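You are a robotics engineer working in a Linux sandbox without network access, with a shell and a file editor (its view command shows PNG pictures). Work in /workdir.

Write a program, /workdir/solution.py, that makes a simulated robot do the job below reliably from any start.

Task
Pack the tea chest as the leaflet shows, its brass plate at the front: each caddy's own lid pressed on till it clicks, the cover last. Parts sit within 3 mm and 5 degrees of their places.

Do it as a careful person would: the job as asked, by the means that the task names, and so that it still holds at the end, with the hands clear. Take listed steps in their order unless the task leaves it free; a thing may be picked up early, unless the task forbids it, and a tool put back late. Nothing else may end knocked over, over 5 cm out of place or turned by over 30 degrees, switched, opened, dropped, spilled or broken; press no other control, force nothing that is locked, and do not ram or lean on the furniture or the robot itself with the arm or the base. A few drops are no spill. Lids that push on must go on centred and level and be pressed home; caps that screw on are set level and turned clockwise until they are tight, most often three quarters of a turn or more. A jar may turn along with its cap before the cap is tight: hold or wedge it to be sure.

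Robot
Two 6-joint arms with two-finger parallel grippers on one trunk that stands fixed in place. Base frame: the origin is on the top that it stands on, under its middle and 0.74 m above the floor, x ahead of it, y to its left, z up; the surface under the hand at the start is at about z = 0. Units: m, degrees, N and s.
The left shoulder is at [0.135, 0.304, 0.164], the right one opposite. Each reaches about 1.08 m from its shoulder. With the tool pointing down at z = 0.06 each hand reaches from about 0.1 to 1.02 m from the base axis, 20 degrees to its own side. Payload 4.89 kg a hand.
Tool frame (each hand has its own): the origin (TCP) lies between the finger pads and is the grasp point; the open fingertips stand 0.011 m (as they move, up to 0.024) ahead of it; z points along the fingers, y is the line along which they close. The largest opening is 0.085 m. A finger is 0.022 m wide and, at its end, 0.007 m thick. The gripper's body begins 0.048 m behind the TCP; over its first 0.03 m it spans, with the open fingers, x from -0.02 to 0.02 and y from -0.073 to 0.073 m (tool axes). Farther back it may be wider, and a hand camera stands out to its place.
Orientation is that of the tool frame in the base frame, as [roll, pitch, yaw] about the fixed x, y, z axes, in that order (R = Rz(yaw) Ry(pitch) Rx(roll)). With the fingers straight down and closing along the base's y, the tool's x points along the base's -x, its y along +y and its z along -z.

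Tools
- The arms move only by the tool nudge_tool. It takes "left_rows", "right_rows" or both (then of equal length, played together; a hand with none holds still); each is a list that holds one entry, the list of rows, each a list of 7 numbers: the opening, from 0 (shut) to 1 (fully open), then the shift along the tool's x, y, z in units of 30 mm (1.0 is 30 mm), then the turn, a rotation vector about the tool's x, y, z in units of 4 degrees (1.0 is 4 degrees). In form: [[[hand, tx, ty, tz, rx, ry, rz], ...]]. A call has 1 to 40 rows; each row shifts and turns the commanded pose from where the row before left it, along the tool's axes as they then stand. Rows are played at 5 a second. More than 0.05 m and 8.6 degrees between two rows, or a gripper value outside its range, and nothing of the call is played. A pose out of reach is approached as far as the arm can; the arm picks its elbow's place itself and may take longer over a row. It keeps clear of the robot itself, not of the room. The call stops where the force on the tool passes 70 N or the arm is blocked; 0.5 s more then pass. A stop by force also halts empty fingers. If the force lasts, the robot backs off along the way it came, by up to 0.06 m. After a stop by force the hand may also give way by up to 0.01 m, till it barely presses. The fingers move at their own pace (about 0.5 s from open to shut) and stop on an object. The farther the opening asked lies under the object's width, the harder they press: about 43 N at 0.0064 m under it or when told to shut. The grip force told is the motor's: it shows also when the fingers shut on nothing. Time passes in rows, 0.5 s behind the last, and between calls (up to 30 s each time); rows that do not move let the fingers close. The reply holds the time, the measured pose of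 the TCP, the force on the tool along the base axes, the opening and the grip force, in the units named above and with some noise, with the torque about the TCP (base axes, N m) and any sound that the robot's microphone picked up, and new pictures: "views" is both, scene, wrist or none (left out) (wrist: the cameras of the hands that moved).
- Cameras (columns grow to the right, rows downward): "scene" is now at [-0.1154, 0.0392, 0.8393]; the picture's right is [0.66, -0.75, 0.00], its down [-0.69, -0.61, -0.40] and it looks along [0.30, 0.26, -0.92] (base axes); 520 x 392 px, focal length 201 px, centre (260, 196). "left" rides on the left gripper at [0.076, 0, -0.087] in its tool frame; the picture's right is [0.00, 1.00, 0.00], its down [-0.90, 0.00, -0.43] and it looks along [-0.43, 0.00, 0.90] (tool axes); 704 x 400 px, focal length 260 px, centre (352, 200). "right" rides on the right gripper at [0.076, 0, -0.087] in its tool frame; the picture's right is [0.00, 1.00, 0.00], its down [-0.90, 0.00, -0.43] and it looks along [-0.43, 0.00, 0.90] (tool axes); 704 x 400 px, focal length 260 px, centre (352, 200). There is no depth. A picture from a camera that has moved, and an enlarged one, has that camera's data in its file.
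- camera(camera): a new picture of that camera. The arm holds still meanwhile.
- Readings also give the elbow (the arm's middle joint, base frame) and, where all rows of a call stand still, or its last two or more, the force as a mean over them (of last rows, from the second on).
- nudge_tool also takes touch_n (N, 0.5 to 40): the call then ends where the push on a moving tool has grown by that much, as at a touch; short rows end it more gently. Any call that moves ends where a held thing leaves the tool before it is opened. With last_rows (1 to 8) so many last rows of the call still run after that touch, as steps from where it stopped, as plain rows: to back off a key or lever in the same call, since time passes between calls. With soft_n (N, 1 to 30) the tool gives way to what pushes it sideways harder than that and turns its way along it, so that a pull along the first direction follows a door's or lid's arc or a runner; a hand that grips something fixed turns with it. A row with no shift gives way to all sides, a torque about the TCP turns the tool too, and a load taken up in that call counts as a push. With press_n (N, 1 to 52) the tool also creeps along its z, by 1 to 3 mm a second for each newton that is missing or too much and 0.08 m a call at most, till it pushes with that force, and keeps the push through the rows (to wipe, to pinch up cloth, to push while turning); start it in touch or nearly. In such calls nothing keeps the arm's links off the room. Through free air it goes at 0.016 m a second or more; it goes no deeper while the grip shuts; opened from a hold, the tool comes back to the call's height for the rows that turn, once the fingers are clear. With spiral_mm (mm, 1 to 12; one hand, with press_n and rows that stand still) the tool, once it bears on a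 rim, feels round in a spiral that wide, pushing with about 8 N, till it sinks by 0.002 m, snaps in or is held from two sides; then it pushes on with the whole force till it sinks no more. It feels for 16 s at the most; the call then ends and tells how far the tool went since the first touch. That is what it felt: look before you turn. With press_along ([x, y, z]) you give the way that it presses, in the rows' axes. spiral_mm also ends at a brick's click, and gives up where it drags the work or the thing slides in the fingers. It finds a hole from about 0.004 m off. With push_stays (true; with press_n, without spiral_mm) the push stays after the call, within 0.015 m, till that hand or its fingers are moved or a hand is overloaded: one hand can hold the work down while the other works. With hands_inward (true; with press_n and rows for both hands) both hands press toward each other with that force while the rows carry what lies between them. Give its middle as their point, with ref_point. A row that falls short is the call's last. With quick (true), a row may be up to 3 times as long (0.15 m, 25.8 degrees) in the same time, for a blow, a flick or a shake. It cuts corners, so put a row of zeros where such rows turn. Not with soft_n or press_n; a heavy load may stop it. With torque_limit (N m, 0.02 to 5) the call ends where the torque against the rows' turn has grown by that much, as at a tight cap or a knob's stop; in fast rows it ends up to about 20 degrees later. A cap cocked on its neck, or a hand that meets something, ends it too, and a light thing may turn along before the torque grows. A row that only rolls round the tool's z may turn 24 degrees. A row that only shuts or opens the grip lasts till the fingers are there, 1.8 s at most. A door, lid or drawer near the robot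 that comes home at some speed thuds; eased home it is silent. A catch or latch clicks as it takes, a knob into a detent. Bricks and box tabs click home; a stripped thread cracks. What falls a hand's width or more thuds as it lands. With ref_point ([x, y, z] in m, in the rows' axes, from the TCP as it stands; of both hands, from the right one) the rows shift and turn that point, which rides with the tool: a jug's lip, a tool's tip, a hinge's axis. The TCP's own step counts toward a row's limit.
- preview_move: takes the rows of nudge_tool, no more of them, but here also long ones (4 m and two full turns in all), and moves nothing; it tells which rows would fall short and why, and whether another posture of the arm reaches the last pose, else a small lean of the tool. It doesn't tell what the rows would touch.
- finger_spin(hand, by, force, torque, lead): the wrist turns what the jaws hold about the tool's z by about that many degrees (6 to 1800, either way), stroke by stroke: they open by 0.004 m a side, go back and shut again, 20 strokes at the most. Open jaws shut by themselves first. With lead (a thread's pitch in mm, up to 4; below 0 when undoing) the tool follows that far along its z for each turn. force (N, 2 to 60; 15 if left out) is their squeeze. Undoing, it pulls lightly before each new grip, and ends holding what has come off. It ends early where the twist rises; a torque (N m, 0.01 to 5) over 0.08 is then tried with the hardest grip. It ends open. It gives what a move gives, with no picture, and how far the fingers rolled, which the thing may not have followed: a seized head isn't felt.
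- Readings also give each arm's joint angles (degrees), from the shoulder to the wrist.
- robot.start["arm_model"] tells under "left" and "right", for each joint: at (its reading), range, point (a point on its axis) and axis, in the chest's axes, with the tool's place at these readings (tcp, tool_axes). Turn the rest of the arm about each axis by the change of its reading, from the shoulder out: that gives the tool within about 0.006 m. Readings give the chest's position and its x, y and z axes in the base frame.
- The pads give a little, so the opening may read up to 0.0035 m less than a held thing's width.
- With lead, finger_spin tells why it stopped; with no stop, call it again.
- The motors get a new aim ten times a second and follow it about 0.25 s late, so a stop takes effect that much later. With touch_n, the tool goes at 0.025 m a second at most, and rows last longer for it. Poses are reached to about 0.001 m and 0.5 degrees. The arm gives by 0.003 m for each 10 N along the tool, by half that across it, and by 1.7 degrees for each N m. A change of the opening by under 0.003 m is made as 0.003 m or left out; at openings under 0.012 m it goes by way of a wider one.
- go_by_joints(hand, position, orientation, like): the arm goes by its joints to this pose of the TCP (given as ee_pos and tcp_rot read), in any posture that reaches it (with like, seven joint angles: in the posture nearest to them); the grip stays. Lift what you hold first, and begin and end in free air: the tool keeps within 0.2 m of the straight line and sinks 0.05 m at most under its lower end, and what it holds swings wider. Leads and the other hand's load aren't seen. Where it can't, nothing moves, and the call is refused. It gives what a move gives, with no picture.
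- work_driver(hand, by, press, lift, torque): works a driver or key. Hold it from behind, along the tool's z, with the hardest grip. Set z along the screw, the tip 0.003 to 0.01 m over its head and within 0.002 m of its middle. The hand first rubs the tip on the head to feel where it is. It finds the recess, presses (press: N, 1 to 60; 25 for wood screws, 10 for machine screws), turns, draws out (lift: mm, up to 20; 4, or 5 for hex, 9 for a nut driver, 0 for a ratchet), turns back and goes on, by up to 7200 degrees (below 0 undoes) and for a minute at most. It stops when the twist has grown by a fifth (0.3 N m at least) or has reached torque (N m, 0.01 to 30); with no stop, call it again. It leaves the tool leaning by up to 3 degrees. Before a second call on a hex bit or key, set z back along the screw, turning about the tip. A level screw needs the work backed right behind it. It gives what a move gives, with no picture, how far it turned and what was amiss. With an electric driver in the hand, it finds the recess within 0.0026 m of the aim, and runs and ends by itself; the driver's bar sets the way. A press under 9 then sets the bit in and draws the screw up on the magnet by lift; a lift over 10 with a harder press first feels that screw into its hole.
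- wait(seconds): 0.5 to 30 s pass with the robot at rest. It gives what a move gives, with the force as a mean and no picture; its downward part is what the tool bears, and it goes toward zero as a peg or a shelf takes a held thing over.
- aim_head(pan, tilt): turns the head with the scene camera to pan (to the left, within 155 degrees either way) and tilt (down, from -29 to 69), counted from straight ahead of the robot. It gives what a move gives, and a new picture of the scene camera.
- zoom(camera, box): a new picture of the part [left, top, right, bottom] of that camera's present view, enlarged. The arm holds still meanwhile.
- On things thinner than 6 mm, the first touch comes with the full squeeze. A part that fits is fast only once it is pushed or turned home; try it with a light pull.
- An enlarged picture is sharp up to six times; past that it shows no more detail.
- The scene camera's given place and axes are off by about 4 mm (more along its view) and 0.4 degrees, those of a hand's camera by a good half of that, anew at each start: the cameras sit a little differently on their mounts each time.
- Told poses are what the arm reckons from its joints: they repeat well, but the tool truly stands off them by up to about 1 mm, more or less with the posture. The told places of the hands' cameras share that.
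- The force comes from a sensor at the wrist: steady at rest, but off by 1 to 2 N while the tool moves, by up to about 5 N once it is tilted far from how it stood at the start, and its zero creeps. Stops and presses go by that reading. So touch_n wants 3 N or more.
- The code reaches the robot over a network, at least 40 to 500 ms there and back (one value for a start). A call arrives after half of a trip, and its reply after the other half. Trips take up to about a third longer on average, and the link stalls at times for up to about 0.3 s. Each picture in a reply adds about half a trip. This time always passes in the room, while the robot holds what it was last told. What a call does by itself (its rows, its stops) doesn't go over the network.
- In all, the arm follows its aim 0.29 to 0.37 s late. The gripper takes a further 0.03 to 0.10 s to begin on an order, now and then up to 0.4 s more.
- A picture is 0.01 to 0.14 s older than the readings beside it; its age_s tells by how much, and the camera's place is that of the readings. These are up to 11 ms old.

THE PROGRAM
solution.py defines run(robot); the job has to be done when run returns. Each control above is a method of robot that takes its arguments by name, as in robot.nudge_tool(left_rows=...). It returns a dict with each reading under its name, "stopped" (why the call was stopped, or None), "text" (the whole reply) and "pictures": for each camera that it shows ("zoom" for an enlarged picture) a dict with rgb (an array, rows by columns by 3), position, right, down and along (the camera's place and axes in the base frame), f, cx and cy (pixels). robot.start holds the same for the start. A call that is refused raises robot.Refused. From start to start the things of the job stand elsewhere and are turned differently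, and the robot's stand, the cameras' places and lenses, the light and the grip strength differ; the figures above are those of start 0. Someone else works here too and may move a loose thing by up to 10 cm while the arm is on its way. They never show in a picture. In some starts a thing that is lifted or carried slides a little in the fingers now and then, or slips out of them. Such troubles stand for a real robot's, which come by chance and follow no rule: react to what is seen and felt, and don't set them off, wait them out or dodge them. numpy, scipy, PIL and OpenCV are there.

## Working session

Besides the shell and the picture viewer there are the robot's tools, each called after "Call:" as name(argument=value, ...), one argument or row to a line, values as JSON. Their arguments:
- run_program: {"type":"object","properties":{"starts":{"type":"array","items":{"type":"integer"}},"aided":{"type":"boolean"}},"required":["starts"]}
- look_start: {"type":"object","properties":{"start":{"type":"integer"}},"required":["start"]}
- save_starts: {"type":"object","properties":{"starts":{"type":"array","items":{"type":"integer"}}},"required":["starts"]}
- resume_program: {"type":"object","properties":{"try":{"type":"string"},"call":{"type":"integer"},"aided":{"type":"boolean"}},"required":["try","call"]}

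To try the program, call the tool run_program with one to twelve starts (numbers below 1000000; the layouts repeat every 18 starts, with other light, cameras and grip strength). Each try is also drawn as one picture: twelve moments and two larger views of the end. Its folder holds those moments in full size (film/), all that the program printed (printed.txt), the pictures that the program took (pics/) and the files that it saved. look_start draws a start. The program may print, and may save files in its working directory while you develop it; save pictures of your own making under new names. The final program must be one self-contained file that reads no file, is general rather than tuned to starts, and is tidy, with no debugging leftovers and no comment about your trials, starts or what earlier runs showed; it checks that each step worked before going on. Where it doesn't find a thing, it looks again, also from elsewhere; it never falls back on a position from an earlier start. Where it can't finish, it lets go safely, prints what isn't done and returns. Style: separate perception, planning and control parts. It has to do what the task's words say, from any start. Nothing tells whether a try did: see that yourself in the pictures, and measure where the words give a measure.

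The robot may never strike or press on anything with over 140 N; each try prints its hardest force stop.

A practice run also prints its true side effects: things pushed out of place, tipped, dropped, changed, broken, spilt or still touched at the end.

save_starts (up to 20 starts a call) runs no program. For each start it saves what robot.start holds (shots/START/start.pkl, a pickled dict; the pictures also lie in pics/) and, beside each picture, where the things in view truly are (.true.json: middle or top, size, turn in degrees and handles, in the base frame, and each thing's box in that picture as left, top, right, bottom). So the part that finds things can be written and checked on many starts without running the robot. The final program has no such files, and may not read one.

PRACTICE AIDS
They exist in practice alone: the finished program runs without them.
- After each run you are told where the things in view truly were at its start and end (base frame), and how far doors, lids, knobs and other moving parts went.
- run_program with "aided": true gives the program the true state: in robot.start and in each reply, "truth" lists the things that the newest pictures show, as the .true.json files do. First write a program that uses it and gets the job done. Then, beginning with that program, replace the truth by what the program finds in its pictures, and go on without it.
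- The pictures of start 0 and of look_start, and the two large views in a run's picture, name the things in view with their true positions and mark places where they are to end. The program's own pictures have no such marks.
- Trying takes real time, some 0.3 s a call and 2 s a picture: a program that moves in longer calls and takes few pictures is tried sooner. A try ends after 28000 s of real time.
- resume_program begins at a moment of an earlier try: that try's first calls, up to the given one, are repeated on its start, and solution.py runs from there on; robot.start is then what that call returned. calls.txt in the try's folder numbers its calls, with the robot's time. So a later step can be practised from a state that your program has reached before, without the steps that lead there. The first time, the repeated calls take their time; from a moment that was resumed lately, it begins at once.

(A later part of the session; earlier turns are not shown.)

```bash
cd /workdir && ls && wc -l src/*.py && cat dev/build.sh dev/mkdrop.sh dev/hook_drop.py | cut -c1-200
```

```text
__pycache__
dev
mos.py
pics
runs
shots
solution.py
src
start0
    21 src/00_header.py
    72 src/10_geometry.py
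   105 src/20_shapes.py
   137 src/30_kit.py
   212 src/40_perception.py
   269 src/45_finding.py
   227 src/46_fallen.py
   393 src/50_planning.py
   254 src/60_control.py
   594 src/70_job.py
  2284 total
#!/bin/bash
cd /workdir; cat src/*.py > solution.py; [ "$1" = dev ] && cat dev/hook.py >> solution.py; python3 -m py_compile solution.py && wc -l solution.py
#!/bin/bash
cd /workdir; dev/build.sh dev; cat dev/hook_drop.py >> solution.py; echo "$1" >> solution.py; python3 -m py_compile solution.py


# ======== induced drops ========
_install = Job.install; _over = Job.bring_over; _DROPPED = set(); _rng = None
def _bring(job):
    global _rng
    _rng = _rng or np.random.default_rng(int(abs(job.things['chest'].place[0]) * 1e7))
    m = job.move; arm = m.arm; kind = m.carry.thing.kind
    key = m.name if m.base not in (None, 'rack') else None
    if key and key not in _DROPPED and not _DROPPED.add(key) and _rng.random() < _P.get(kind, 0) and len(_GONE) < _MOST:
        _GONE.append(key)
        up = at_height(arm.aim, m.carry.height)
        poses = [at_height(arm.aim, z) for z in np.linspace(arm.aim[2, 3], m.carry.height, 4)[1:]] + [t for leg in arm.reach.route(up, at_height(m.carry.drop, m.carry.height + .015), m.carry.height) f
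        k = int(min(_rng.geometric(.2), len(poses))); poses = (poses + [poses[-1]] * 2)[:k + 2]
        rows = arm.rows(poses); rr = list(rows.values())[0][0]
        for r in rr[k:]: r[0] = (m.carry.grip.width + 0.008) / 0.085
        arm.read(arm.robot.nudge_tool(**rows)); arm.aim, arm.aim_known = arm.tool, False
        _log('DROP', m.name, k, 'of', len(poses)); print('DROP', m.name)
        arm.set_opening(0)
        raise Setback('induced drop')
    _over(job)
_GONE = []
Job.bring_over = _bring
def _inst(job, part):
    if part.kind not in _ONLY: raise SystemError
    _install(job, part)
Job.install = _inst
```

```bash
cd /workdir && cat src/70_job.py | cut -c1-200
```

```text
# ---------------------------------------------------------------- the job

SURVEY_HEIGHT = 0.36
ABOVE_FINGERS = (138, 0, 566, 243)      # the part of a hand's picture that the fingers leave free
ATTEMPTS = 10       # at each step of the job
MOVES = 7           # of things in one attempt


@dataclass
class Move:
    """An arm's carry of a thing to a seat, which is given in the axes of a named base or of the table."""
    name: str
    arm: Arm
    carry: Carry
    base: str | None
    seat: np.ndarray
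    in_hand: np.ndarray = None      # the thing's pose in the tool's axes, once it is held
    tries: int = 0


class Job:
    """What is known of the table, and the steps that pack the chest."""

    def __init__(self, robot):
        self.arms = [Arm(robot, "left"), Arm(robot, "right")]
        self.refused = robot.Refused
        self.things = {}
        self.astray = {}        # for each thing that is not where it was, the stations left to look from
        self.failed_picks = []
        self.move = None        # the one whose thing is in a hand
        self.labels_read = set()
        self.packed = set()     # let go of in the chest
        self.home = set()       # and felt or heard to be right down

    # ------------------------------------------------------------ the arms

    def other(self, arm):
        return self.arms[arm is self.arms[0]]

    def arms_for(self, *points):
        """The arms that may work at these points, the better suited first.

        Once the cover is on the arms don't change over: a shoulder could sweep against its knob.
        """
        def trouble(arm):
            distances = [arm.reach.distance(point) for point in points]
            shooing = self.other(arm).reach.station_clear_of(points) > max(self.other(arm).station, 1)
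            return (sum(max(0.27 - d, d - 0.84, 0) for d in distances)
                    + 0.02 * (arm is not self.arm) + 0.04 * shooing + 0.3 * arm.holds())

        arms = [self.arm] if "cover" in self.packed else sorted(self.arms, key=trouble)
        return [arm for arm in arms if all(0.11 < arm.reach.distance(point) < 0.97 for point in points)]

    def take(self, arm, *points):
        """Make an arm the working one, with the other one out of its way."""
        self.other(arm).park(self.other(arm).reach.station_clear_of(points))
        arm.come_back()
        self.arm = arm

    def visit(self, arm, tools, most=12):
        """Fly to each of these poses that the arm can reach, giving up after so many that it cannot."""
        for tool in tools:
            if room(hand_at(tool, arm.WIDEST), self.obstacles(arm)) < 0.008 or any(
                    room(thing, [arm.reach.shoulder(tool)]) < 0.003 for thing in self.others()):
                continue
            if not arm.holds():
                arm.opening = arm.WIDEST
            if arm.try_to_fly(tool):
                yield tool
            elif (most := most - 1) == 0:
                return

    def views_from_all_sides(self, arm, thing, yaw=0.0, detail=None, framing=CLOSE):
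        """Pictures of a thing from ever new sides, none of them edge-on to the detail that matters."""
        taken = []
        fresh = (tool for tool in viewpoints(arm.reach, thing.middle, yaw, framing)
                 if all(abs(wrap(yaw_of(tool) - before)) > 55 for before in taken)
                 and not edge_on(tool, detail or thing))
        for tool in self.visit(arm, fresh):
            taken.append(yaw_of(tool))
            yield arm.look_at(thing) if framing is CLOSE else arm.picture(ABOVE_FINGERS)

    def calibrate(self, arm):
        """Learn once how this arm's camera sits on its mount, from pictures of the chest."""
        chest = self.things["chest"]
        if arm.mount_error is not None or arm.reach.distance(chest.place) > 0.97:
            return
        self.take(arm, chest.place)
        views = list(islice(self.views_from_all_sides(arm, chest), 3))
        found = mount_error_from(views, chest, self.others("chest"))
        if found is None:
            self.lose("chest")
        arm.mount_error = found[0]
        self.note("chest", found[1])

    # ------------------------------------------------------------ knowing where things are

    def others(self, *names):
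        return [thing for name, thing in self.things.items() if name not in names]

    def pose_of(self, name):
        return self.things[name].pose if name else np.eye(4)

    def obstacles(self, arm, but=None, points=()):
        """The things on the table, and the other arm's shoulder once it has made room at these points."""
        idle = self.other(arm)
        station = max(idle.station, idle.reach.station_clear_of(points))
        return [*self.others(but), idle.reach.shoulder(idle.reach.parked(station))]

    def note(self, name, thing):
        """Keep a thing's new pose. What is packed moves with the chest."""
        if name == "chest":
            change = thing.pose @ inv(self.things[name].pose)
            for packed in self.packed:
                self.things[packed] = self.things[packed].at(change @ self.things[packed].pose)
            for arm in self.arms:
                arm.reach.backdrop = thing.place[0] + LEAFLETS_BEHIND_CHEST
        self.things[name] = thing
        for arm in self.arms:
            arm.travel_height = max(TRAVEL_HEIGHT, *(other.points[:, 2].max() + 0.045 for other in self.others()))

    def survey(self, spot, yaw):
        """A wide picture from high above a spot, in a list that is empty if no arm gets there."""
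        tool = hand_pose((*spot, SURVEY_HEIGHT), yaw)
        for arm in self.arms_for(tool[:3, 3]):
            self.take(arm, tool[:3, 3])
            for _ in self.visit(arm, [tool]):
                return [arm.picture(ABOVE_FINGERS)]
        return []

    def search(self, names, near=None):
        """Look over the table until all these things are found, first round a point if one is given."""
        stations = [] if near is None else [(near[:2], yaw) for yaw in (0, 70, -70)]
        census, found = Census(names, self.others(*names)), {}
        stations += [(spot, yaw) for yaw in (0, 70) for spot in SURVEY_SPOTS]
        for visited, (spot, yaw) in enumerate(stations):
            if len(found) == len(names) and (near is not None or visited >= MAIN_SPOTS):
                break
            for view in self.survey(spot, yaw):
                census.add(view)
            found = census.identify()
        for name, thing in found.items():
            before = self.things.setdefault(name, thing)
            turned = wrap(yaw_of(thing.pose) - yaw_of(before.pose), 180)
            self.note(name, thing.at(upright(*thing.place, yaw_of(before.pose) + turned)))
            self.labels_read.discard(name)
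        if len(found) < len(names):
            raise Setback("not found: " + ", ".join(name for name in names if name not in found))

    def mislay(self, name):
        """Note that a thing has to be looked for."""
        self.astray.setdefault(name, search_stations(self.things[name], self.things["chest"]))
        self.labels_read.discard(name)

    def lose(self, name):
        """Begin the step anew, for a thing is not where it was."""
        self.mislay(name)
        raise Setback(f"the {name} was not where it had been")

    def find_astray(self):
        """Find what has fallen or was moved, and also the neighbours that have gone with it."""
        for name in sorted(self.astray, key=lambda name: name != "chest"):
            if self.things[name].kind in (CHEST, FULL_RACK):
                self.search([name], self.things[name].place)
            else:
                missing = []
                if not any(self.locate(name, *station, missing) for station in self.astray[name]):
                    raise Setback(f"the {name} is nowhere to be seen")
                for neighbour in list(missing):
                    self.locate(neighbour, self.things[neighbour], 0, [])
            del self.astray[name]

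    def locate(self, name, guess, yaw, missing):
        """Look for a thing in any attitude round a guess, from afar and then from near; tell if it was found.

        The names of other things that the last pictures show to be out of place are left in missing.
        """
        for framing, radius in ((WIDE, 0.2), (CLOSE, 0.05)):
            views = list(islice(self.views_of(guess, yaw, framing=framing), 3))
            missing[:] = [other for other in self.loose_in(views) if other != name and not self.refit(views, other, 3)]
            guess = len(views) > 1 and find_anyhow(views, guess, paint_of(name), radius, self.others(name, *missing))
            if not guess:
                return False
        if guess.support < 0.65:
            return False
        self.note(name, guess)
        self.labels_read.discard(name)
        return True

    def loose_in(self, views):
        """The names of the loose, standing things that two of these pictures show."""
        return [name for name, thing in self.things.items() if name not in ("chest", *self.packed) and thing.stands
                and sum(view.shows(thing.points).mean() > 0.8 for view in views) > 1]

    def refit(self, views, name, leeway, along=None, rise=0.0):
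        """Bring a thing's pose up to date from pictures, and tell whether it was there.

        It may have moved so many mm across, along and upward.
        """
        thing = self.things[name]
        loose = looseness(leeway, leeway if along is None else along, rise, yaw=0 if thing.kind in ROUND else leeway / 2)
        fitted = fit(views, thing, loose, self.others(name), thing.pose if thing.stands else pose(thing.middle))
        there = fitted is not None and fitted.support > LEAST_SUPPORT[thing.kind]
        if there:
            self.note(name, fitted)
        return there

    def views_of(self, thing, yaw=0.0, detail=None, framing=CLOSE, also=()):
        """Pictures of a thing from one side after another, by whichever arm can take them.

        None is edge-on to the detail that matters. An arm that can also work at further points goes first.
        """
        for arm in dict.fromkeys([*self.arms_for(thing.middle, *also), *self.arms_for(thing.middle)]):
            self.calibrate(arm)
            self.take(arm, thing.middle)
            yield from self.views_from_all_sides(arm, thing, yaw, detail, framing)

    def find_front(self):
        """Turn the chest's own axes so that its brass plate is at their front."""
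        for half_turn in (0, 180):
            self.note("chest", self.things["chest"].at(self.pose_of("chest") @ upright(0, 0, 0, half_turn)))
            view = next(self.views_of(Thing(PLATE, self.pose_of("chest")), yaw_of(self.pose_of("chest"))), None)
            if view and shows_plate(view, self.things["chest"]):
                return
        raise Setback("the brass plate was not seen")

    def sort_out_rack(self):
        """Tell the dividers in the rack apart."""
        for view in islice(self.views_of(self.things["rack"], yaw_of(self.pose_of("rack"))), 3):
            found = dividers_in_rack(view, self.others("rack"))
            if found:
                self.things.update(zip(("rack", *(part.name for part in LEAFLET[:3])), found))
                return
        self.lose("rack")

    def examine(self, name):
        """Look closely at a standing thing: its place, its colour and a caddy's label."""
        thing, seen_from = self.things[name], []
        facing = yaw_of(thing.pose) if thing.kind in DIVIDERS else 0
        for earlier, view in enumerate(islice(self.views_of(thing, facing, also=[self.things["chest"].place]), 4)):
            if self.refit([view], name, 4):
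                if thing.kind in ROUND and not seen_from:
                    self.check_colour(view, name)
                seen_from.append(unit(view.eye - self.things[name].place))
                if thing.kind is not CADDY or name in self.labels_read or self.read_label(view, name):
                    return
            elif earlier and not seen_from:
                break
        if not seen_from:
            self.lose(name)
        blank_side = np.degrees(np.arctan2(*np.sum(seen_from, axis=0)[1::-1]))
        self.things[name] = self.things[name].at(upright(*self.things[name].place, blank_side))

    def check_colour(self, view, name):
        thing = self.things[name]
        thing.misfits = (thing.misfits + colour_misfits(view, thing)) / 2
        loose = {key: other for key, other in self.things.items() if other.kind is thing.kind and key not in self.packed}
        self.things.update(renamed_by_paint(loose))
        self.labels_read -= {key for key in loose if self.things[key] is not loose[key]}
        if self.things[name] is not thing:
            raise Setback("that one has another colour")

    def read_label(self, view, name):
        caddy = self.things[name]
        yaw = label_yaw(view, caddy, self.others(name))
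        if yaw is not None:
            self.things[name] = caddy.at(upright(*caddy.place, yaw))
            self.labels_read.add(name)
        return yaw is not None

    # ------------------------------------------------------------ moving things

    def plan(self, name, base, seats, grips):
        """A move that takes a thing to one of these seats, or None."""
        thing, base_pose = self.things[name], self.pose_of(base)
        goals = [base_pose @ seat for seat in seats]
        points = [thing.middle, *(goal[:3, 3] for goal in goals[:1])]
        for arm in self.arms_for(*points):
            obstacles = self.obstacles(arm, name, points)
            for carry in islice(carries(arm.reach, thing, goals, grips, obstacles, self.failed_picks), 40):
                self.calibrate(arm)
                self.take(arm, *points)
                if arm.can_follow(arm.route(carry.pick) + carry.route(arm.reach)):
                    return Move(name, arm, carry, base, inv(base_pose) @ carry.goal)
        return None

    def plan_to_seat(self, part):
        if not self.things[part.name].stands or (part.kind is CADDY and part.name not in self.labels_read):
            return None
        base = part.name.replace("lid", "caddy") if part.kind is LID else "chest"
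        seat = upright(0, 0, 0.05) if part.kind is LID else part.seat
        seats = [seat @ upright(0, 0, 0, yaw) for yaw in same_looking_turns(part.kind)]
        return self.plan(part.name, base, seats, GRIPS[part.kind])

    def plan_twin_to_seat(self, part):
        """The short dividers are alike: where the first has fallen, the second may take its place."""
        names = [name for name, thing in self.things.items() if thing.kind is SHORT and name not in self.packed]
        if part.name not in names or len(names) < 2 or self.things[part.name].stands:
            return None
        twins = [self.things[name] for name in names]
        self.things.update(zip(names, twins[::-1]))
        move = self.plan_to_seat(part)
        if not move:
            self.things.update(zip(names, twins))
        return move

    def plan_to_rack(self, name, attitudes):
        """A move that stands a divider in a free slot; on end only if it can be set upright from there."""
        divider, rack, others = self.things[name], self.things["rack"], self.others(name, "rack")
        upright_goals = [rack.pose @ seat for seat in seats_in_rack(divider, UPRIGHT, rack, others)]

        def leads_on(stop):
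            return norm(stop.points - divider.points, axis=1).max() > 0.02 and (attitudes is not ON_END or any(
                any(carries(arm.reach, stop, upright_goals, spare_grips(stop.kind), [rack, *others])) for arm in self.arms))

        seats = [seat for seat in seats_in_rack(divider, attitudes, rack, others) if leads_on(divider.at(rack.pose @ seat))]
        return self.plan(name, "rack", seats, spare_grips(divider.kind))

    def plan_to_table(self, name, attitudes, keep_off=()):
        """A move that takes a thing to bare table where it is easier to get at, or None."""
        thing = self.things[name]
        chest, seats = self.things["chest"], seats_on_table(thing, attitudes)
        nearest = [min((arm.reach for arm in self.arms), key=lambda reach: abs(reach.distance(point) - 0.55))
                   for point in (thing.place, chest.place)]
        views, tried = [], []
        for patch in islice(free_patches(thing, seats, chest, nearest, [*self.others(name), *keep_off]), 600):
            if any(apart(patch.pose, before) < 0.05 for before in tried):
                continue
            if not any(view.frames(footprint(patch)).all() for view in views):
                views += self.survey(patch.place[:2] + (0.05, 0), 0)
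            if any(is_bare(view, patch, self.others()) for view in views):
                tried.append(patch.pose)
                goals = [patch.pose @ seat for seat in seats]
                move = (thing.stands and self.plan(name, None, goals, GRIPS[thing.kind])
                        or self.plan(name, None, goals, spare_grips(thing.kind)))
                if move or len(tried) == 4:
                    return move
        return None

    def options(self, part):
        """Moves for a part, the better first: to its seat, nearer to standing free, or of what is in its way."""
        name, thing = part.name, self.things[part.name]
        yield self.plan_to_seat(part)
        yield self.plan_twin_to_seat(part)
        if can_be_gripped(thing, self.others(name)):
            if thing.kind in DIVIDERS:
                self.examine("rack")
                for attitudes in [UPRIGHT] if thing.stands else [UPRIGHT, ON_END, UPSIDE_DOWN]:
                    yield self.plan_to_rack(name, attitudes)
            else:
                yield self.plan_to_table(name, UPRIGHT)
            if not thing.stands and thing.kind is not COVER:
                yield self.plan_to_table(name, ON_SIDE)
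        space = working_space(thing)
        crowding = {key: room(other, [space]) for key, other in self.things.items()
                    if other.kind in (*ROUND, COVER) and key not in (name, *self.packed)}
        for neighbour in sorted(crowding, key=crowding.get):
            if crowding[neighbour] < 0.01:
                yield self.plan_to_table(neighbour, UPRIGHT, keep_off=[space])

    def grasp(self, move):
        """Close the fingers on a thing, after a last look from just above it."""
        name, arm, grip = move.name, move.arm, move.carry.grip
        arm.opening = grip.opening
        near = backed_off(move.carry.pick, 0.045)
        arm.fly(at_height(near, max(near[2, 3], 0.105)))
        thing = self.things[name]
        seen_edge_on = thing.kind in DIVIDERS and thing.stands
        if not self.refit([arm.look_at(thing)], name, 2, along=0.3 if seen_edge_on else None):
            self.lose(name)
        move.carry = replace(move.carry, thing=self.things[name])
        near = backed_off(move.carry.pick, 0.045)
        try:
            arm.go(at_height(near, arm.aim[2, 3]))
            arm.go(near, touch_n=6)
            arm.close_on(move.carry.pick, grip)
        except Setback:
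            self.failed_picks.append(move.carry.pick)
            self.mislay(name)
            arm.let_go(grip.opening)
            raise
        move.in_hand = centred_between_fingers(inv(arm.tool) @ self.pose_of(name) @ grip.righting, grip)
        self.move = move

    def fetch(self, part):
        """Take a part in hand for its seat or, if no arm can carry it there, begin a detour."""
        if not self.things[part.name].stands:
            self.mislay(part.name)
        self.find_astray()
        if self.things[part.name].stands:
            self.examine(part.name)
        move = next(filter(None, self.options(part)), None)
        if not move:
            self.mislay(part.name)
            raise Setback("no arm can carry it")
        self.grasp(move)

    def goal(self):
        return self.pose_of(self.move.base) @ self.move.seat

    def bring_over(self):
        """Carry the load to where the camera sees both it and its goal, and measure both there."""
        move, goal = self.move, self.goal()
        arm, name, height = move.arm, move.name, move.carry.height
        arm.rise(height)
        self.take(arm, goal[:3, 3])
        above = at_height(goal @ move.carry.grip.tool, height + 0.015)
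        ahead = shifted(above, *(-0.035 * unit(above[:2, 0])))
        if not any(arm.try_to_fly(tool, height) for tool in (ahead, above) if np.isfinite(arm.reach.strain(tool))):
            raise Setback("its goal is out of reach")
        thing = self.things[name].at(arm.tool @ move.in_hand)
        view = arm.look_at(thing, self.things[move.base] if move.base else thing.at(goal))
        held = fit_held(view, thing, arm.tool)
        if held is None:
            raise Setback(f"the {name} was not seen in the hand")
        self.things[name], move.in_hand = held, inv(arm.tool) @ held.pose
        if move.base and not self.refit([view], move.base, 2, rise=0.7 * (move.base == "chest")) and move.base != "rack":
            self.lose("chest")

    def set_down(self, goal, rims=()):
        """Lower the load to a goal and let go of it. Tell how far above the goal it came to rest."""
        move, arm = self.move, self.move.arm
        arm.go(at_height(goal @ inv(move.in_hand), arm.aim[2, 3]))
        arm.sounds = ""
        height = Feeler(arm, self.things[move.name].kind, move.in_hand, goal).lower(rims)
        self.release(goal)
        return height

    def release(self, resting_pose):
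        move, arm = self.move, self.move.arm
        self.note(move.name, self.things[move.name].at(resting_pose))
        self.move = None
        arm.follow(line(arm.aim, at_height(arm.aim, arm.tool[2, 3] - 0.0005)))
        arm.let_go(move.carry.grip.release_opening)

    def deliver(self):
        """Take the load to its goal. After two failures it goes back, to be gripped afresh."""
        move = self.move
        kind = move.carry.thing.kind
        move.tries += 1
        if move.tries > 2:
            self.put_back()
            return
        self.bring_over()
        height = self.set_down(self.goal(), {None: (), "rack": (BARS,)}.get(move.base, RIMS[kind]))
        if move.base not in (None, "rack"):
            self.packed.add(move.name)
            if move.arm.heard_click() or (kind is not LID and height < SEATED_WITHIN) or kind is CADDY:
                self.home.add(move.name)

    def put_back(self):
        move, arm = self.move, self.move.arm
        origin = move.carry.thing
        self.failed_picks.append(move.carry.pick)
        self.take(arm, origin.middle)
        arm.fly(at_height(origin.pose @ inv(move.in_hand), move.carry.height), move.carry.height)
        self.leave(origin.pose, (BARS,) if origin.kind in DIVIDERS and origin.stands else ())
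        self.mislay(move.name)

    def leave(self, goal, rims=()):
        """Set the load down, and let go of it even if it comes to rest short of its goal."""
        try:
            self.set_down(goal, rims)
        except Setback:
            if not (self.move and self.move.arm.holds()):
                raise
            self.release(self.move.arm.tool @ self.move.in_hand)

    def press_home(self, part):
        """Press a lid until it clicks, or push another part down until its top is where it belongs."""
        thing = self.things[part.name]
        top = apply(thing.pose, (0, 0, part.kind.points[:, 2].max()))
        for arm in self.arms_for(top):
            self.take(arm, top)
            for tool in pressing_poses(arm.reach, top, yaw_of(arm.tool))[:12]:
                lift = 0.02 if part.kind is LID else 0.035
                if arm.try_to_fly(shifted(tool, dz=lift), tool[2, 3] + lift):
                    height = press_down(arm, tool, (15, 25, 35, 45, 52) if part.kind is LID else (10,))
                    arm.rise()
                    if arm.heard_click() if part.kind is LID else height < SEATED_WITHIN:
                        self.home.add(part.name)
                        return
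                    self.unpack(part)
                    raise Setback("it did not go home")
        raise Setback("no arm can press it")

    def unpack(self, part):
        self.packed.discard(part.name)
        self.home.discard(part.name)
        self.mislay(part.name)

    def centre(self, part):
        """Shift a caddy to the middle of its cell, by its lid if it has one."""
        thing = self.things[part.name]
        seat = pose(part.seat[:3, 3], (inv(self.pose_of("chest")) @ thing.pose)[:3, :3])
        move = self.plan(part.name, "chest", [seat], GRIPS[part.kind])
        if not move:
            raise Setback("no arm can centre it")
        self.grasp(move)
        move.arm.rise(move.arm.aim[2, 3] + 0.003)
        self.leave(self.goal())

    def offset_from_seat(self, part):
        """How far a packed part lies from its seat, as seen from the first side that shows it; None if none does."""
        for view in islice(self.views_of(self.things["chest"], 30, self.things[part.name]), 3):
            if part.kind is COVER or self.refit([view], "chest", 2, rise=0.7):
                seat = self.things["chest"].pose @ part.seat
                self.things[part.name] = self.things[part.name].at(at_height(self.things[part.name].pose, seat[2, 3]))
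                if self.refit([view], part.name, 1.5, along=0 if part.kind in DIVIDERS else None):
                    return apart(self.things[part.name].pose, seat)
        return None

    def check_seated(self, part):
        for tolerance in (0.0018, 0.0022, 0.0026):
            offset = self.offset_from_seat(part)
            if offset is not None and offset < (tolerance if part.kind in ROUND else 0.0026):
                return
            if offset is None or part.kind not in ROUND:
                break
            self.centre(part)
        self.unpack(part)
        raise Setback("it was not seen in its seat")

    # ------------------------------------------------------------ the whole job

    def take_stock(self):
        names = ["chest", "rack", *(part.name for part in LEAFLET if part.kind not in DIVIDERS)]
        self.search([name for name in names if name not in self.things])
        self.find_astray()
        self.find_front()
        self.sort_out_rack()

    def install(self, part):
        """Go on with a part from whatever state it is in, until it is seen in its seat."""
        self.find_astray()
        for _ in range(MOVES):
            if not self.move and part.name not in self.packed:
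                self.fetch(part)
            if self.move:
                self.deliver()
        if part.name not in self.packed:
            raise Setback("it did not get to its seat")
        if part.name not in self.home:
            self.press_home(part)
        self.check_seated(part)

    def recover(self):
        """Bring the working hand up into free air, and note it if its load has slipped out."""
        move = self.move
        if move and not move.arm.holds():
            slipped = move.arm.tool @ move.in_hand
            beneath = [place for place in (move.carry.thing.pose, self.goal()) if apart(place, slipped) < 0.01]
            self.things[move.name] = self.things[move.name].at([*beneath, upright(*slipped[:2, 3])][0])
            self.mislay(move.name)
            self.move = None
        for arm in self.arms:
            arm.rise(self.move.carry.height if self.move and arm is move.arm else None)

    def persist(self, title, step, *arguments):
        """Try a step until it works, and tell whether it did."""
        for _ in range(ATTEMPTS):
            try:
                self.recover()
                step(*arguments)
                return True
            except (Setback, self.refused) as setback:
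                print(f"{title}: {setback}")
        return False

    def withdraw(self):
        if self.move:
            self.put_back()
        self.arm.opening = Arm.WIDEST
        self.arm.rise(0.3)

    def pack(self):
        """Follow the leaflet, with a second look at the lids before the cover hides them."""
        lids = [part for part in LEAFLET if part.kind is LID]
        steps = [*LEAFLET[:-1], *lids, LEAFLET[-1]]
        if self.persist("taking stock", self.take_stock):
            while steps and self.persist(steps[0].name, self.install, steps[0]):
                del steps[0]
        self.persist("withdrawing", self.withdraw)
        if steps:
            print("Not done:", ", ".join(part.name for part in LEAFLET if part in steps))
        else:
            print("The tea chest is packed.")


def run(robot):
    Job(robot).pack()
```

```bash
cd /workdir && cat src/00_header.py src/10_geometry.py src/20_shapes.py src/30_kit.py src/60_control.py | cut -c1-200
```

```text
"""Pack the tea chest as its leaflet shows: dividers, caddies, lids, cover.

The parts of this file: geometry, shapes, the kit, perception, planning, control, the job.
Lengths are in metres, angles in degrees and forces in newtons. A pose is a 4 x 4 matrix in
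the base frame. A thing's own origin is the middle of its foot, and its front faces its own -x.
"""
from dataclasses import dataclass, field, replace
from functools import cached_property, lru_cache
from itertools import combinations, islice, product

import cv2
import numpy as np
from numpy.linalg import inv, norm
from scipy.fft import fft2, ifft2
from scipy.ndimage import (distance_transform_edt, gaussian_filter, maximum_filter, maximum_filter1d,
                           uniform_filter1d)
from scipy.optimize import least_squares, linear_sum_assignment
from scipy.spatial.transform import Rotation

MM = 0.001
FINGERS_DOWN = np.diag([-1.0, 1.0, -1.0])


# ---------------------------------------------------------------- geometry

def turn(axis, degrees):
    """Rotation matrix about 'x', 'y' or 'z'."""
    return Rotation.from_euler(axis, degrees, degrees=True).as_matrix()


def pose(position=(0, 0, 0), axes=None):
    """A 4 x 4 pose from a position and a rotation matrix."""
    T = np.eye(4)
    T[:3, 3] = position
    if axes is not None:
        T[:3, :3] = axes
    return T


def upright(x, y, z=0.0, yaw=0.0):
    """The pose of a thing that stands level."""
    return pose((x, y, z), turn("z", yaw))


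def hand_pose(position, yaw, pitch=0.0):
    """Fingers down, turned by yaw (0: camera toward the robot), leaning about the closing line."""
    return pose(position, turn("z", yaw) @ FINGERS_DOWN @ turn("y", pitch))


def shifted(T, dx=0.0, dy=0.0, dz=0.0):
    """The pose moved along the base axes."""
    return pose(T[:3, 3] + (dx, dy, dz), T[:3, :3])


def at_height(T, z):
    return shifted(T, dz=z - T[2, 3])


def apply(T, points):
    return np.asarray(points, float) @ T[:3, :3].T + T[:3, 3]


def twist(v):
    """The pose for a shift (m) and a rotation vector (rad), given as six numbers."""
    return pose(v[:3], Rotation.from_rotvec(v[3:]).as_matrix())


def rotation_vector(axes):
    return Rotation.from_matrix(axes).as_rotvec()


def wrap(degrees, period=360.0):
    return (degrees + period / 2) % period - period / 2


def yaw_of(T):
    """The turn of a thing or a hand about the vertical, read off its y axis."""
    return float(np.degrees(np.arctan2(-T[0, 1], T[1, 1])))


def tilt_of(T):
    """The angle between a thing's z axis and the vertical."""
    return float(np.degrees(np.arccos(np.clip(T[2, 2], -1, 1))))


def apart(A, B):
    """Level distance between two poses."""
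    return float(np.linalg.norm(A[:2, 3] - B[:2, 3]))


def unit(v):
    v = np.asarray(v, float)
    return v / np.maximum(np.linalg.norm(v, axis=-1, keepdims=True), 1e-12)


# ---------------------------------------------------------------- shapes

class Block:
    """A box in a thing's own axes, given in mm.

    shade tells whether it looks lighter (1) or darker (-1) than what lies behind it, 0 if that
    varies, and None if its outline is not to be looked for.
    """

    def __init__(self, x, y, z, shade=None):
        self.low, self.high = np.sort(np.array([x, y, z], float), axis=1).T * MM
        self.shade = shade

    def corners(self):
        return np.array(list(product(*zip(self.low, self.high))))

    def wireframe(self):
        """Points along the edges."""
        return np.vstack([np.linspace(a, b, 2 + int(norm(a - b) / (6 * MM)))
                          for a, b in combinations(self.corners(), 2) if np.count_nonzero(a - b) == 1])

    def distance(self, points):
        beyond = np.maximum(self.low - points, points - self.high)
        return norm(np.maximum(beyond, 0), axis=-1) + np.minimum(beyond.max(axis=-1), 0)

    def hides(self, eye, points):
        rays = points - eye + 1e-12
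        a, b = (self.low + SKIN - eye) / rays, (self.high - SKIN - eye) / rays
        enter, leave = np.minimum(a, b).max(axis=1), np.maximum(a, b).min(axis=1)
        return (enter < leave) & (enter < 1) & (leave > 0)

    def outline(self, eye):
        """Points on the silhouette, its direction there, and the direction toward the inside."""
        ends, faces = (self.low, self.high), (eye < self.low, eye > self.high)
        for along, i, j in product(range(3), (0, 1), (0, 1)):
            a, b = (along + 1) % 3, (along + 2) % 3
            if faces[i][a] == faces[j][b]:
                continue
            length = self.high[along] - self.low[along]
            count = max(2, round(length / EDGE_STEP))
            points, direction, inward = np.zeros((3, count, 3))
            points[:, along] = self.low[along] + length * (np.arange(count) + 0.5) / count
            points[:, a], points[:, b] = ends[i][a], ends[j][b]
            direction[:, along] = 1
            inward[:, a], inward[:, b] = 1 - 2 * i, 1 - 2 * j
            yield points, direction, inward


class Drum:
    """A cylinder round a thing's own z axis, given in mm."""

    def __init__(self, radius, z, shade=None):
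        self.radius, self.bottom, self.top = radius * MM, z[0] * MM, z[1] * MM
        self.shade = shade

    def corners(self):
        return np.vstack([ring(self.radius, z, 12) for z in (self.bottom, self.top)])

    def wireframe(self):
        return self.corners()

    def distance(self, points):
        beyond = np.stack([norm(points[..., :2], axis=-1) - self.radius,
                           np.maximum(self.bottom - points[..., 2], points[..., 2] - self.top)], -1)
        return norm(np.maximum(beyond, 0), axis=-1) + np.minimum(beyond.max(axis=-1), 0)

    def hides(self, eye, points):
        rays = points - eye + 1e-12
        a, b = [(z - eye[2]) / rays[:, 2] for z in (self.bottom + SKIN, self.top - SKIN)]
        enter, leave = np.maximum(np.minimum(a, b), 0), np.minimum(np.maximum(a, b), 1)
        nearest = np.clip(-(rays[:, :2] @ eye[:2]) / (rays[:, :2] ** 2).sum(axis=1), enter, leave)
        passing = norm(eye[:2] + nearest[:, None] * rays[:, :2], axis=1)
        return (enter < leave) & (passing < self.radius - SKIN)

    def outline(self, eye):
        """Points on the rims and flanks in sight, their direction, and the way toward the inside."""
        outward = ring(1.0, 0.0, 2 * round(np.pi * self.radius / EDGE_STEP))
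        near_side = outward @ eye > self.radius
        for z, open_to_eye in ((self.top, eye[2] > self.top), (self.bottom, eye[2] < self.bottom)):
            shown = outward[near_side | open_to_eye]
            yield shown * self.radius + (0, 0, z), np.cross((0, 0, 1), shown), -shown
        if norm(eye[:2]) > self.radius:
            heights = np.arange(self.bottom + EDGE_STEP / 2, self.top, EDGE_STEP)
            for side in (-1, 1):
                angle = np.arctan2(eye[1], eye[0]) + side * np.arccos(self.radius / norm(eye[:2]))
                flank = np.tile((np.cos(angle), np.sin(angle), 0), (len(heights), 1))
                up = np.tile((0.0, 0.0, 1.0), (len(heights), 1))
                yield flank * self.radius + up * heights[:, None], up, -flank


SKIN = 0.3 * MM         # a solid does not hide what lies this near its surface
EDGE_STEP = 2.5 * MM    # between the points of an outline


def ring(radius, z, count):
    angles = np.arange(count) * 2 * np.pi / count
    return np.column_stack([radius * np.cos(angles), radius * np.sin(angles), np.full(count, z)])


def frame(inner, outer, z, shade=None):
    """The four bars of a rectangular frame, from its half sizes."""
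    return ([Block((s * inner[0], s * outer[0]), (-outer[1], outer[1]), z, shade) for s in (-1, 1)]
            + [Block((-outer[0], outer[0]), (s * inner[1], s * outer[1]), z, shade) for s in (-1, 1)])


# ---------------------------------------------------------------- the kit and the hand

@dataclass(frozen=True, eq=False)
class Kind:
    """A sort of thing: the solids it is made of, and further shapes that only give outlines."""
    name: str
    solids: list
    marks: list = field(default_factory=list)

    @cached_property
    def points(self):
        return np.vstack([solid.wireframe() for solid in self.solids])

    @cached_property
    def middle(self):
        return (self.points.min(axis=0) + self.points.max(axis=0)) / 2

    @cached_property
    def radius(self):
        return norm(self.points - self.middle, axis=1).max()

    def outline(self, eye):
        """The outline that an eye sees: points, its direction there, the way inward, and its shade."""
        pieces = [(*piece, np.full(len(piece[0]), shape.shade))
                  for shape in self.solids + self.marks if shape.shade is not None
                  for piece in shape.outline(eye)]
        columns = [np.concatenate(column) for column in zip(*pieces)]
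        hidden = np.any([solid.hides(eye, columns[0]) for solid in self.solids], axis=0)
        return [column[~hidden] for column in columns]


@dataclass(eq=False)
class Thing:
    kind: Kind
    pose: np.ndarray
    support: float = 0.0            # the share of its outline that a picture bore out
    misfits: np.ndarray = None      # how badly each paint has explained its looks so far

    @property
    def place(self):
        return self.pose[:3, 3]

    @property
    def middle(self):
        return apply(self.pose, self.kind.middle)

    @property
    def points(self):
        return apply(self.pose, self.kind.points)

    @property
    def lies_level(self):
        return np.abs(self.pose[2, :3]).max() > 0.99999

    @property
    def stands(self):
        return self.pose[2, 2] > 0.99999

    def at(self, new_pose):
        return replace(self, pose=new_pose)


def stood(kind, axes):
    """The pose of a thing that is turned so and rests on the level of the origin, its middle right above it."""
    return pose((*-(axes @ kind.middle)[:2], -(kind.points @ axes[2]).min()), axes)


def distance_to(things, points):
    """How far each point lies from the nearest of these things."""
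    least = np.full(len(points), np.inf)
    for thing in things:
        own = apply(inv(thing.pose), points)
        least = np.min([least, *(solid.distance(own) for solid in thing.kind.solids)], axis=0)
    return least


def room(mover, obstacles, enough=0.02):
    """The least distance between a thing and the obstacles, counted up to what is enough."""
    least, points = enough, mover.points
    for obstacle in obstacles:
        near = points[norm(points - obstacle.middle, axis=1) < obstacle.kind.radius + least]
        if len(near):
            least = min(least, distance_to([obstacle], near).min())
    return least


CHEST = Kind("chest",
             frame((56, 85), (66, 95), (0, 34)) + frame((56.2, 85.2), (59.8, 88.8), (34, 42), 1)
             + [Block((-66, 66), (-95, 95), (0, 8))],
             [Block((-66, 66), (-95, 95), (0, 34), -1)])
PLATE = Kind("brass plate", [Block((-67, -66), (-24, 24), (10, 24))])       # in the chest's axes
RACK = Kind("rack",
            [Block((-58, 58), (-45, 45), (0, 4), -1)]
            + [Block((x - 3, x + 3), (-45, 45), (4, 18)) for x in (-45.5, -34.5, -5.5, 5.5, 34.5, 45.5)])
LONG = Kind("long divider", [Block((-2, 2), (-84.5, 84.5), (0, 44), 0)],
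            [Block((-2, 2), (y - 2.3, y + 2.3), (44, 44), 0) for y in (-29, 29)])
SHORT = Kind("short divider", [Block((-2, 2), (-55.5, 55.5), (0, 44), 0)])
RACK_SLOTS = (-0.04, 0.0, 0.04)
FULL_RACK = Kind("rack with dividers",
                 RACK.solids + [Block((x / MM - 2, x / MM + 2), (-55.5, 55.5), (4, 48), 0) for x in RACK_SLOTS])
CADDY = Kind("caddy", [Drum(24, (0.5, 50), 0), Drum(21.5, (50, 60))],
             [Drum(21.5, (50, 50), 0), Drum(20.8, (60, 60), 0)])
LID = Kind("lid", [Drum(24, (0, 14.5), 0)])
COVER = Kind("cover",
             frame((61, 90), (66, 95), (0, 51)) + frame((50, 79), (66, 95), (47, 51))
             + [Drum(10.6, (60, 72.5), 0)],
             [Block((-66, 66), (-95, 95), (0, 51), -1)] + frame((50, 79), (66, 95), (51, 51), 0))
ROUND, DIVIDERS = (CADDY, LID), (LONG, SHORT)


def fingertip_reach(gap):
    """How far the fingertips stand ahead of the TCP at an opening."""
    return np.sqrt(0.057 ** 2 - (gap / 2 - 0.005) ** 2) - 0.033


@lru_cache
def hand_kind(gap):
    """The gripper and its camera in the tool's axes, at an opening."""
    inner, tip = gap / 2 / MM, fingertip_reach(gap) / MM
    solids = [Block((-38, 38), (-45, 45), (-150, -60)), Block((-20, 20), (-45, 45), (-78, -48)),
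              Block((38, 100), (-25, 25), (-125, -97))]
    for s in (-1, 1):
        solids += [Block((-11, 11), (s * inner, s * (inner + 7.5)), (tip - 38, tip)),
                   Block((-7.5, 7.5), (s * inner, s * (inner + 13.5)), (tip - 38, tip - 4)),
                   Block((-14, 14), (s * inner, s * (inner + 30)), (tip - 58, tip - 38)),
                   Block((-20, 20), (s * min(inner, 20), s * 73), (-78, tip - 58))]
    return Kind("hand", solids)


def hand_at(tool_pose, gap):
    return Thing(hand_kind(round(float(gap), 3)), tool_pose)


# An arm's foot and the shoulder that swings round it, which lies along the own x axis.
SHOULDER = Kind("shoulder", [Drum(76, (0, 232)), Block((0, 205), (-62, 62), (100, 228))])


# ---------------------------------------------------------------- control

class Setback(Exception):
    """A step went wrong in a way that a fresh look and another try may mend."""


class Arm:
    """One arm with its gripper and its camera."""
    WIDEST = 0.085
    PICTURE = np.array([704.0, 400.0])

    def __init__(self, robot, side):
        self.robot, self.side, self.reach = robot, side, Reach(side)
        self.mount_error = None
        self.opening = self.WIDEST
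        self.station = 0        # where it is parked, if it is
        self.travel_height = TRAVEL_HEIGHT
        self.sounds = ""
        self.read(robot.start)
        self.aim, self.aim_known = self.tool, True      # the commanded pose, reckoned from the rows

    def read(self, reply):
        def own(name):
            return reply.get(f"{self.side}_{name}")

        self.tool = pose(own("ee_pos"), Rotation.from_euler("xyz", own("tcp_rot"), degrees=True).as_matrix())
        self.gap = own("finger_gap")
        self.force = np.array(own("wrist_force") if own("mean force") is None else own("mean force"))
        self.torque = np.array(own("wrist_torque"))
        self.sounds += str(reply.get("heard") or "")

    def rows(self, poses):
        steps = [inv(before) @ after for before, after in zip([self.aim, *poses], poses)]
        rows = [[min(self.opening / self.WIDEST, 1), *step[:3, 3] / 0.03,
                 *np.degrees(rotation_vector(step[:3, :3])) / 4] for step in steps]
        return {f"{self.side}_rows": [np.array(rows).tolist()]}

    def can_follow(self, legs):
        """Whether the arm could run through these legs of poses, clear of the robot itself."""
        thinned = ([tool for leg in legs for tool in leg[::-stride][::-1]] for stride in range(1, 20))
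        poses = next(poses for poses in thinned if len(poses) <= 40)
        return not poses or "every row is in reach" in self.robot.preview_move(**self.rows(poses))["text"]

    def follow(self, poses, **options):
        """Run through poses, and tell why the arm stopped early if it did."""
        for first in range(0, len(poses), 40):
            batch = poses[first:first + 40]
            reply = self.robot.nudge_tool(**self.rows(batch), **options)
            self.read(reply)
            fell_short = self.aim_known and norm(self.tool[:3, 3] - batch[-1][:3, 3]) > 0.012
            if reply["stopped"] or fell_short or "press_n" in options:
                self.aim, self.aim_known = self.tool, False
                return reply["stopped"] or ("it fell short" if fell_short else None)
            self.aim = batch[-1]
        return None

    def run(self, poses, **options):
        stopped = self.follow(poses, **options)
        if stopped:
            raise Setback(f"the {self.side} arm stopped: {stopped}")

    def go(self, target, rest=0, **options):
        """Move in a straight line, then stand still for some rows."""
        self.run(line(self.aim, target) + [target] * rest, **options)

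    def get_clear(self, target):
        """Go straight into free air. There the readings tell the aim, if a stop or a press left it unknown."""
        self.go(target, rest=0 if self.aim_known else 3)
        if not self.aim_known:
            self.aim, self.aim_known = self.tool, True

    def rise(self, height=None):
        self.get_clear(at_height(self.aim, max(self.aim[2, 3], height or self.travel_height)))

    def route(self, target, height=None):
        return self.reach.route(self.aim, target, height or self.travel_height)

    def fly(self, target, height=None):
        """Go to a pose through free air, and there bring the reckoned aim nearer to the readings."""
        self.run([tool for leg in self.route(target, height) for tool in leg] + [target])
        slip = inv(self.aim) @ self.tool
        self.aim = self.aim @ twist(0.3 * np.r_[slip[:3, 3], rotation_vector(slip[:3, :3])])

    def try_to_fly(self, target, height=None):
        possible = self.can_follow(self.route(target, height))
        if possible:
            self.fly(target, height)
        return possible

    def park(self, station):
        """Turn away from the work, at least as far as this station."""
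        while self.station < station:
            self.fly(self.reach.parked(self.station + 1))
            self.station += 1

    def come_back(self):
        while self.station > 1:
            self.fly(self.reach.parked(self.station - 1))
            self.station -= 1
        self.station = 0

    def set_opening(self, opening):
        self.opening = opening
        self.run([self.aim])

    def close_on(self, pick, grip):
        """Slide the open fingers round a thing and shut them."""
        if grip.grounded:
            touched = self.follow(line(self.aim, shifted(pick, dz=-0.005)), touch_n=3)
            if self.tool[2, 3] > pick[2, 3] + 0.005:
                raise Setback("the fingers met something on the way down")
            advance = fingertip_reach(grip.width) - fingertip_reach(grip.opening)
            self.go(shifted(self.aim, dz=advance if touched else 0))
        else:
            self.go(pick, touch_n=6)
        self.set_opening(0)
        if not max(grip.width - 0.004, 0.002) < self.gap < grip.width + 0.003:
            raise Setback("the fingers did not close on it")

    def let_go(self, opening):
        """Open the fingers, and draw them out along their length."""
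        self.set_opening(opening)
        self.get_clear(backed_off(self.aim, 0.04))

    def holds(self):
        return self.opening == 0 and self.gap > 0.002

    def heard_click(self):
        return "snap" in self.sounds or "click" in self.sounds

    def picture(self, box):
        reply = self.robot.zoom(camera=self.side, box=[float(edge) for edge in box])
        return View(reply["pictures"]["zoom"], hand_at(self.tool, self.gap),
                    np.zeros(6) if self.mount_error is None else self.mount_error)

    def look_at(self, *things):
        """A picture enlarged round these things."""
        seen = apply(inv(self.tool @ HAND_CAMERA), np.vstack([thing.points for thing in things]))
        pixels = np.clip(self.PICTURE / 2 + FOCAL_LENGTH * seen[:, :2] / seen[:, 2:], 0, self.PICTURE)
        low, high = pixels.min(axis=0) - 18, pixels.max(axis=0) + 18
        half = self.PICTURE / 2 * np.clip(((high - low) / self.PICTURE).max(), 0.42, 1)
        middle = np.clip((low + high) / 2, half, self.PICTURE - half)
        return self.picture([*(middle - half), *(middle + half)])


# Heights above its seat at which a part may catch on a rim of the chest, a caddy or the rack.
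LIP, RIBS, BARS = 0.033, 0.0285, 0.014
RIMS = {LONG: (LIP, RIBS), SHORT: (0.044, LIP, RIBS, 0.022), CADDY: (0.044,), LID: (0.010,), COVER: (0.008,)}
SEATED_WITHIN = 0.0028


class Feeler:
    """Lowers a held part toward its seat in small steps, and reads the force after each."""
    STEP = 1.0 * MM
    CAUGHT = 2.0

    def __init__(self, arm, kind, in_hand, seat):
        self.arm, self.kind, self.in_hand, self.seat = arm, kind, in_hand, seat
        self.axes = turn("z", np.degrees(np.arctan2(seat[1, 0], seat[0, 0])))       # level, with the seat's x
        self.aside, self.height, self.tilt = np.zeros(2), 0.0, 0.0
        self.unloaded = self.force = np.zeros(3)

    def tool(self):
        above_seat = shifted(self.seat, *self.axes @ (*self.aside, self.height))
        return above_seat @ pose(axes=turn("x", self.tilt)) @ inv(self.in_hand)

    def feel(self, rest=2, **options):
        """Go to the pose that is set, and tell how hard the part is pushed up there."""
        arm, target = self.arm, self.tool()
        arm.follow(line(arm.aim, target) + [target] * rest, **options)
        if not arm.holds():
            raise Setback("it left the fingers")
        self.force = arm.force @ self.axes - self.unloaded
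        return self.force[2]

    def height_now(self):
        return self.height + self.arm.tool[2, 3] - self.tool()[2, 3]

    def lower(self, rims):
        """Lower the part past these rims until it rests, and tell how far above its seat that is."""
        self.height = max(rims, default=0) + 0.008
        self.feel(rest=4)
        self.unloaded = self.force
        if LIP in rims:
            self.dip_one_end([rim for rim in rims if rim > LIP])
        for rim in rims:
            self.pass_rim(rim)
        self.height = 0.001
        self.feel(touch_n=5)
        self.height = self.height_now() - 0.002
        while self.feel() < 3.2 and self.height > -0.012:
            self.height -= 0.002
        if not -0.008 < self.height_now() < min((*rims, 0.01)) - 0.003:
            raise Setback(f"it came to rest {self.height_now() / MM:.0f} mm above its seat")
        return self.height_now()

    def dip_one_end(self, rims_above):
        """Bring a divider in aslant, until its lower end meets the chest's wall, and then level it."""
        rise, level = 0.004, (LIP + RIBS) / 2
        slant = np.degrees(rise / self.kind.points[:, 1].max())
        end = 1 if inv(self.in_hand)[1, 3] > 0 else -1
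        self.aside[1], self.tilt = -0.004 * end, -slant * end
        for rim in rims_above:
            self.pass_rim(rim)
        self.height = level + rise
        while self.feel() > self.CAUGHT and self.height < LIP + 2 * rise:
            self.height += self.STEP
        before = self.force[1]
        while (before - self.force[1]) * end < 1.3 and self.aside[1] * end < 0.0045:
            self.aside[1] += self.STEP * end
            self.feel()
        if (before - self.force[1]) * end < 1.3:
            self.aside[1] = 0
        self.height, self.tilt = self.height - rise, 0.0
        self.feel()

    def pass_rim(self, rim):
        """Creep past a rim, feeling round for the way in wherever the part catches."""
        steps_left = 8 if self.kind in ROUND else 24
        while self.height > rim - 0.0034:
            self.height = min(self.height - 1.2 * MM, rim)
            while (push := self.feel()) > 5.5 and self.height < rim + 0.006:
                self.height += self.STEP
            caught_at = self.aside
            for step in self.steps_round()[:steps_left] if push > self.CAUGHT else ():
                self.aside, steps_left = caught_at + step, steps_left - 1
                if self.feel() < push / 2:
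                    break
            if self.force[2] > max(self.CAUGHT, push / 2):
                raise Setback("it caught on a rim")
            self.aside = self.aside + 0.5 * self.STEP * np.trunc(np.clip(self.force[:2] / 1.5, -1, 1))

    def steps_round(self):
        """Steps aside from where the part is caught, the likelier ways in first."""
        hint = 0.2 * np.clip(self.force[:2], -1, 1)
        at_groove = RIBS - 0.004 < self.height < LIP - 0.004 or self.height < BARS + 0.003
        effort = (1, 2.5) if self.kind in DIVIDERS and at_groove else (1, 1)
        steps = np.array([step for step in product(range(-3, 4), repeat=2) if any(step)])
        return self.STEP * steps[np.argsort(norm(steps * effort, axis=1) - steps @ hint)]


def press_down(arm, tool, forces):
    """Press straight down at this pose with each force in turn until a click, and tell the height reached."""
    arm.set_opening(0)
    arm.sounds = ""
    arm.follow(line(arm.aim, shifted(tool, dz=-0.002)), touch_n=4)
    down = (arm.aim[:3, :3].T @ (0, 0, -1)).tolist()
    for force in forces:
        arm.follow([arm.aim] * 6, press_n=force, press_along=down)
        if arm.heard_click():
            break
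    return arm.tool[2, 3] - tool[2, 3]
```

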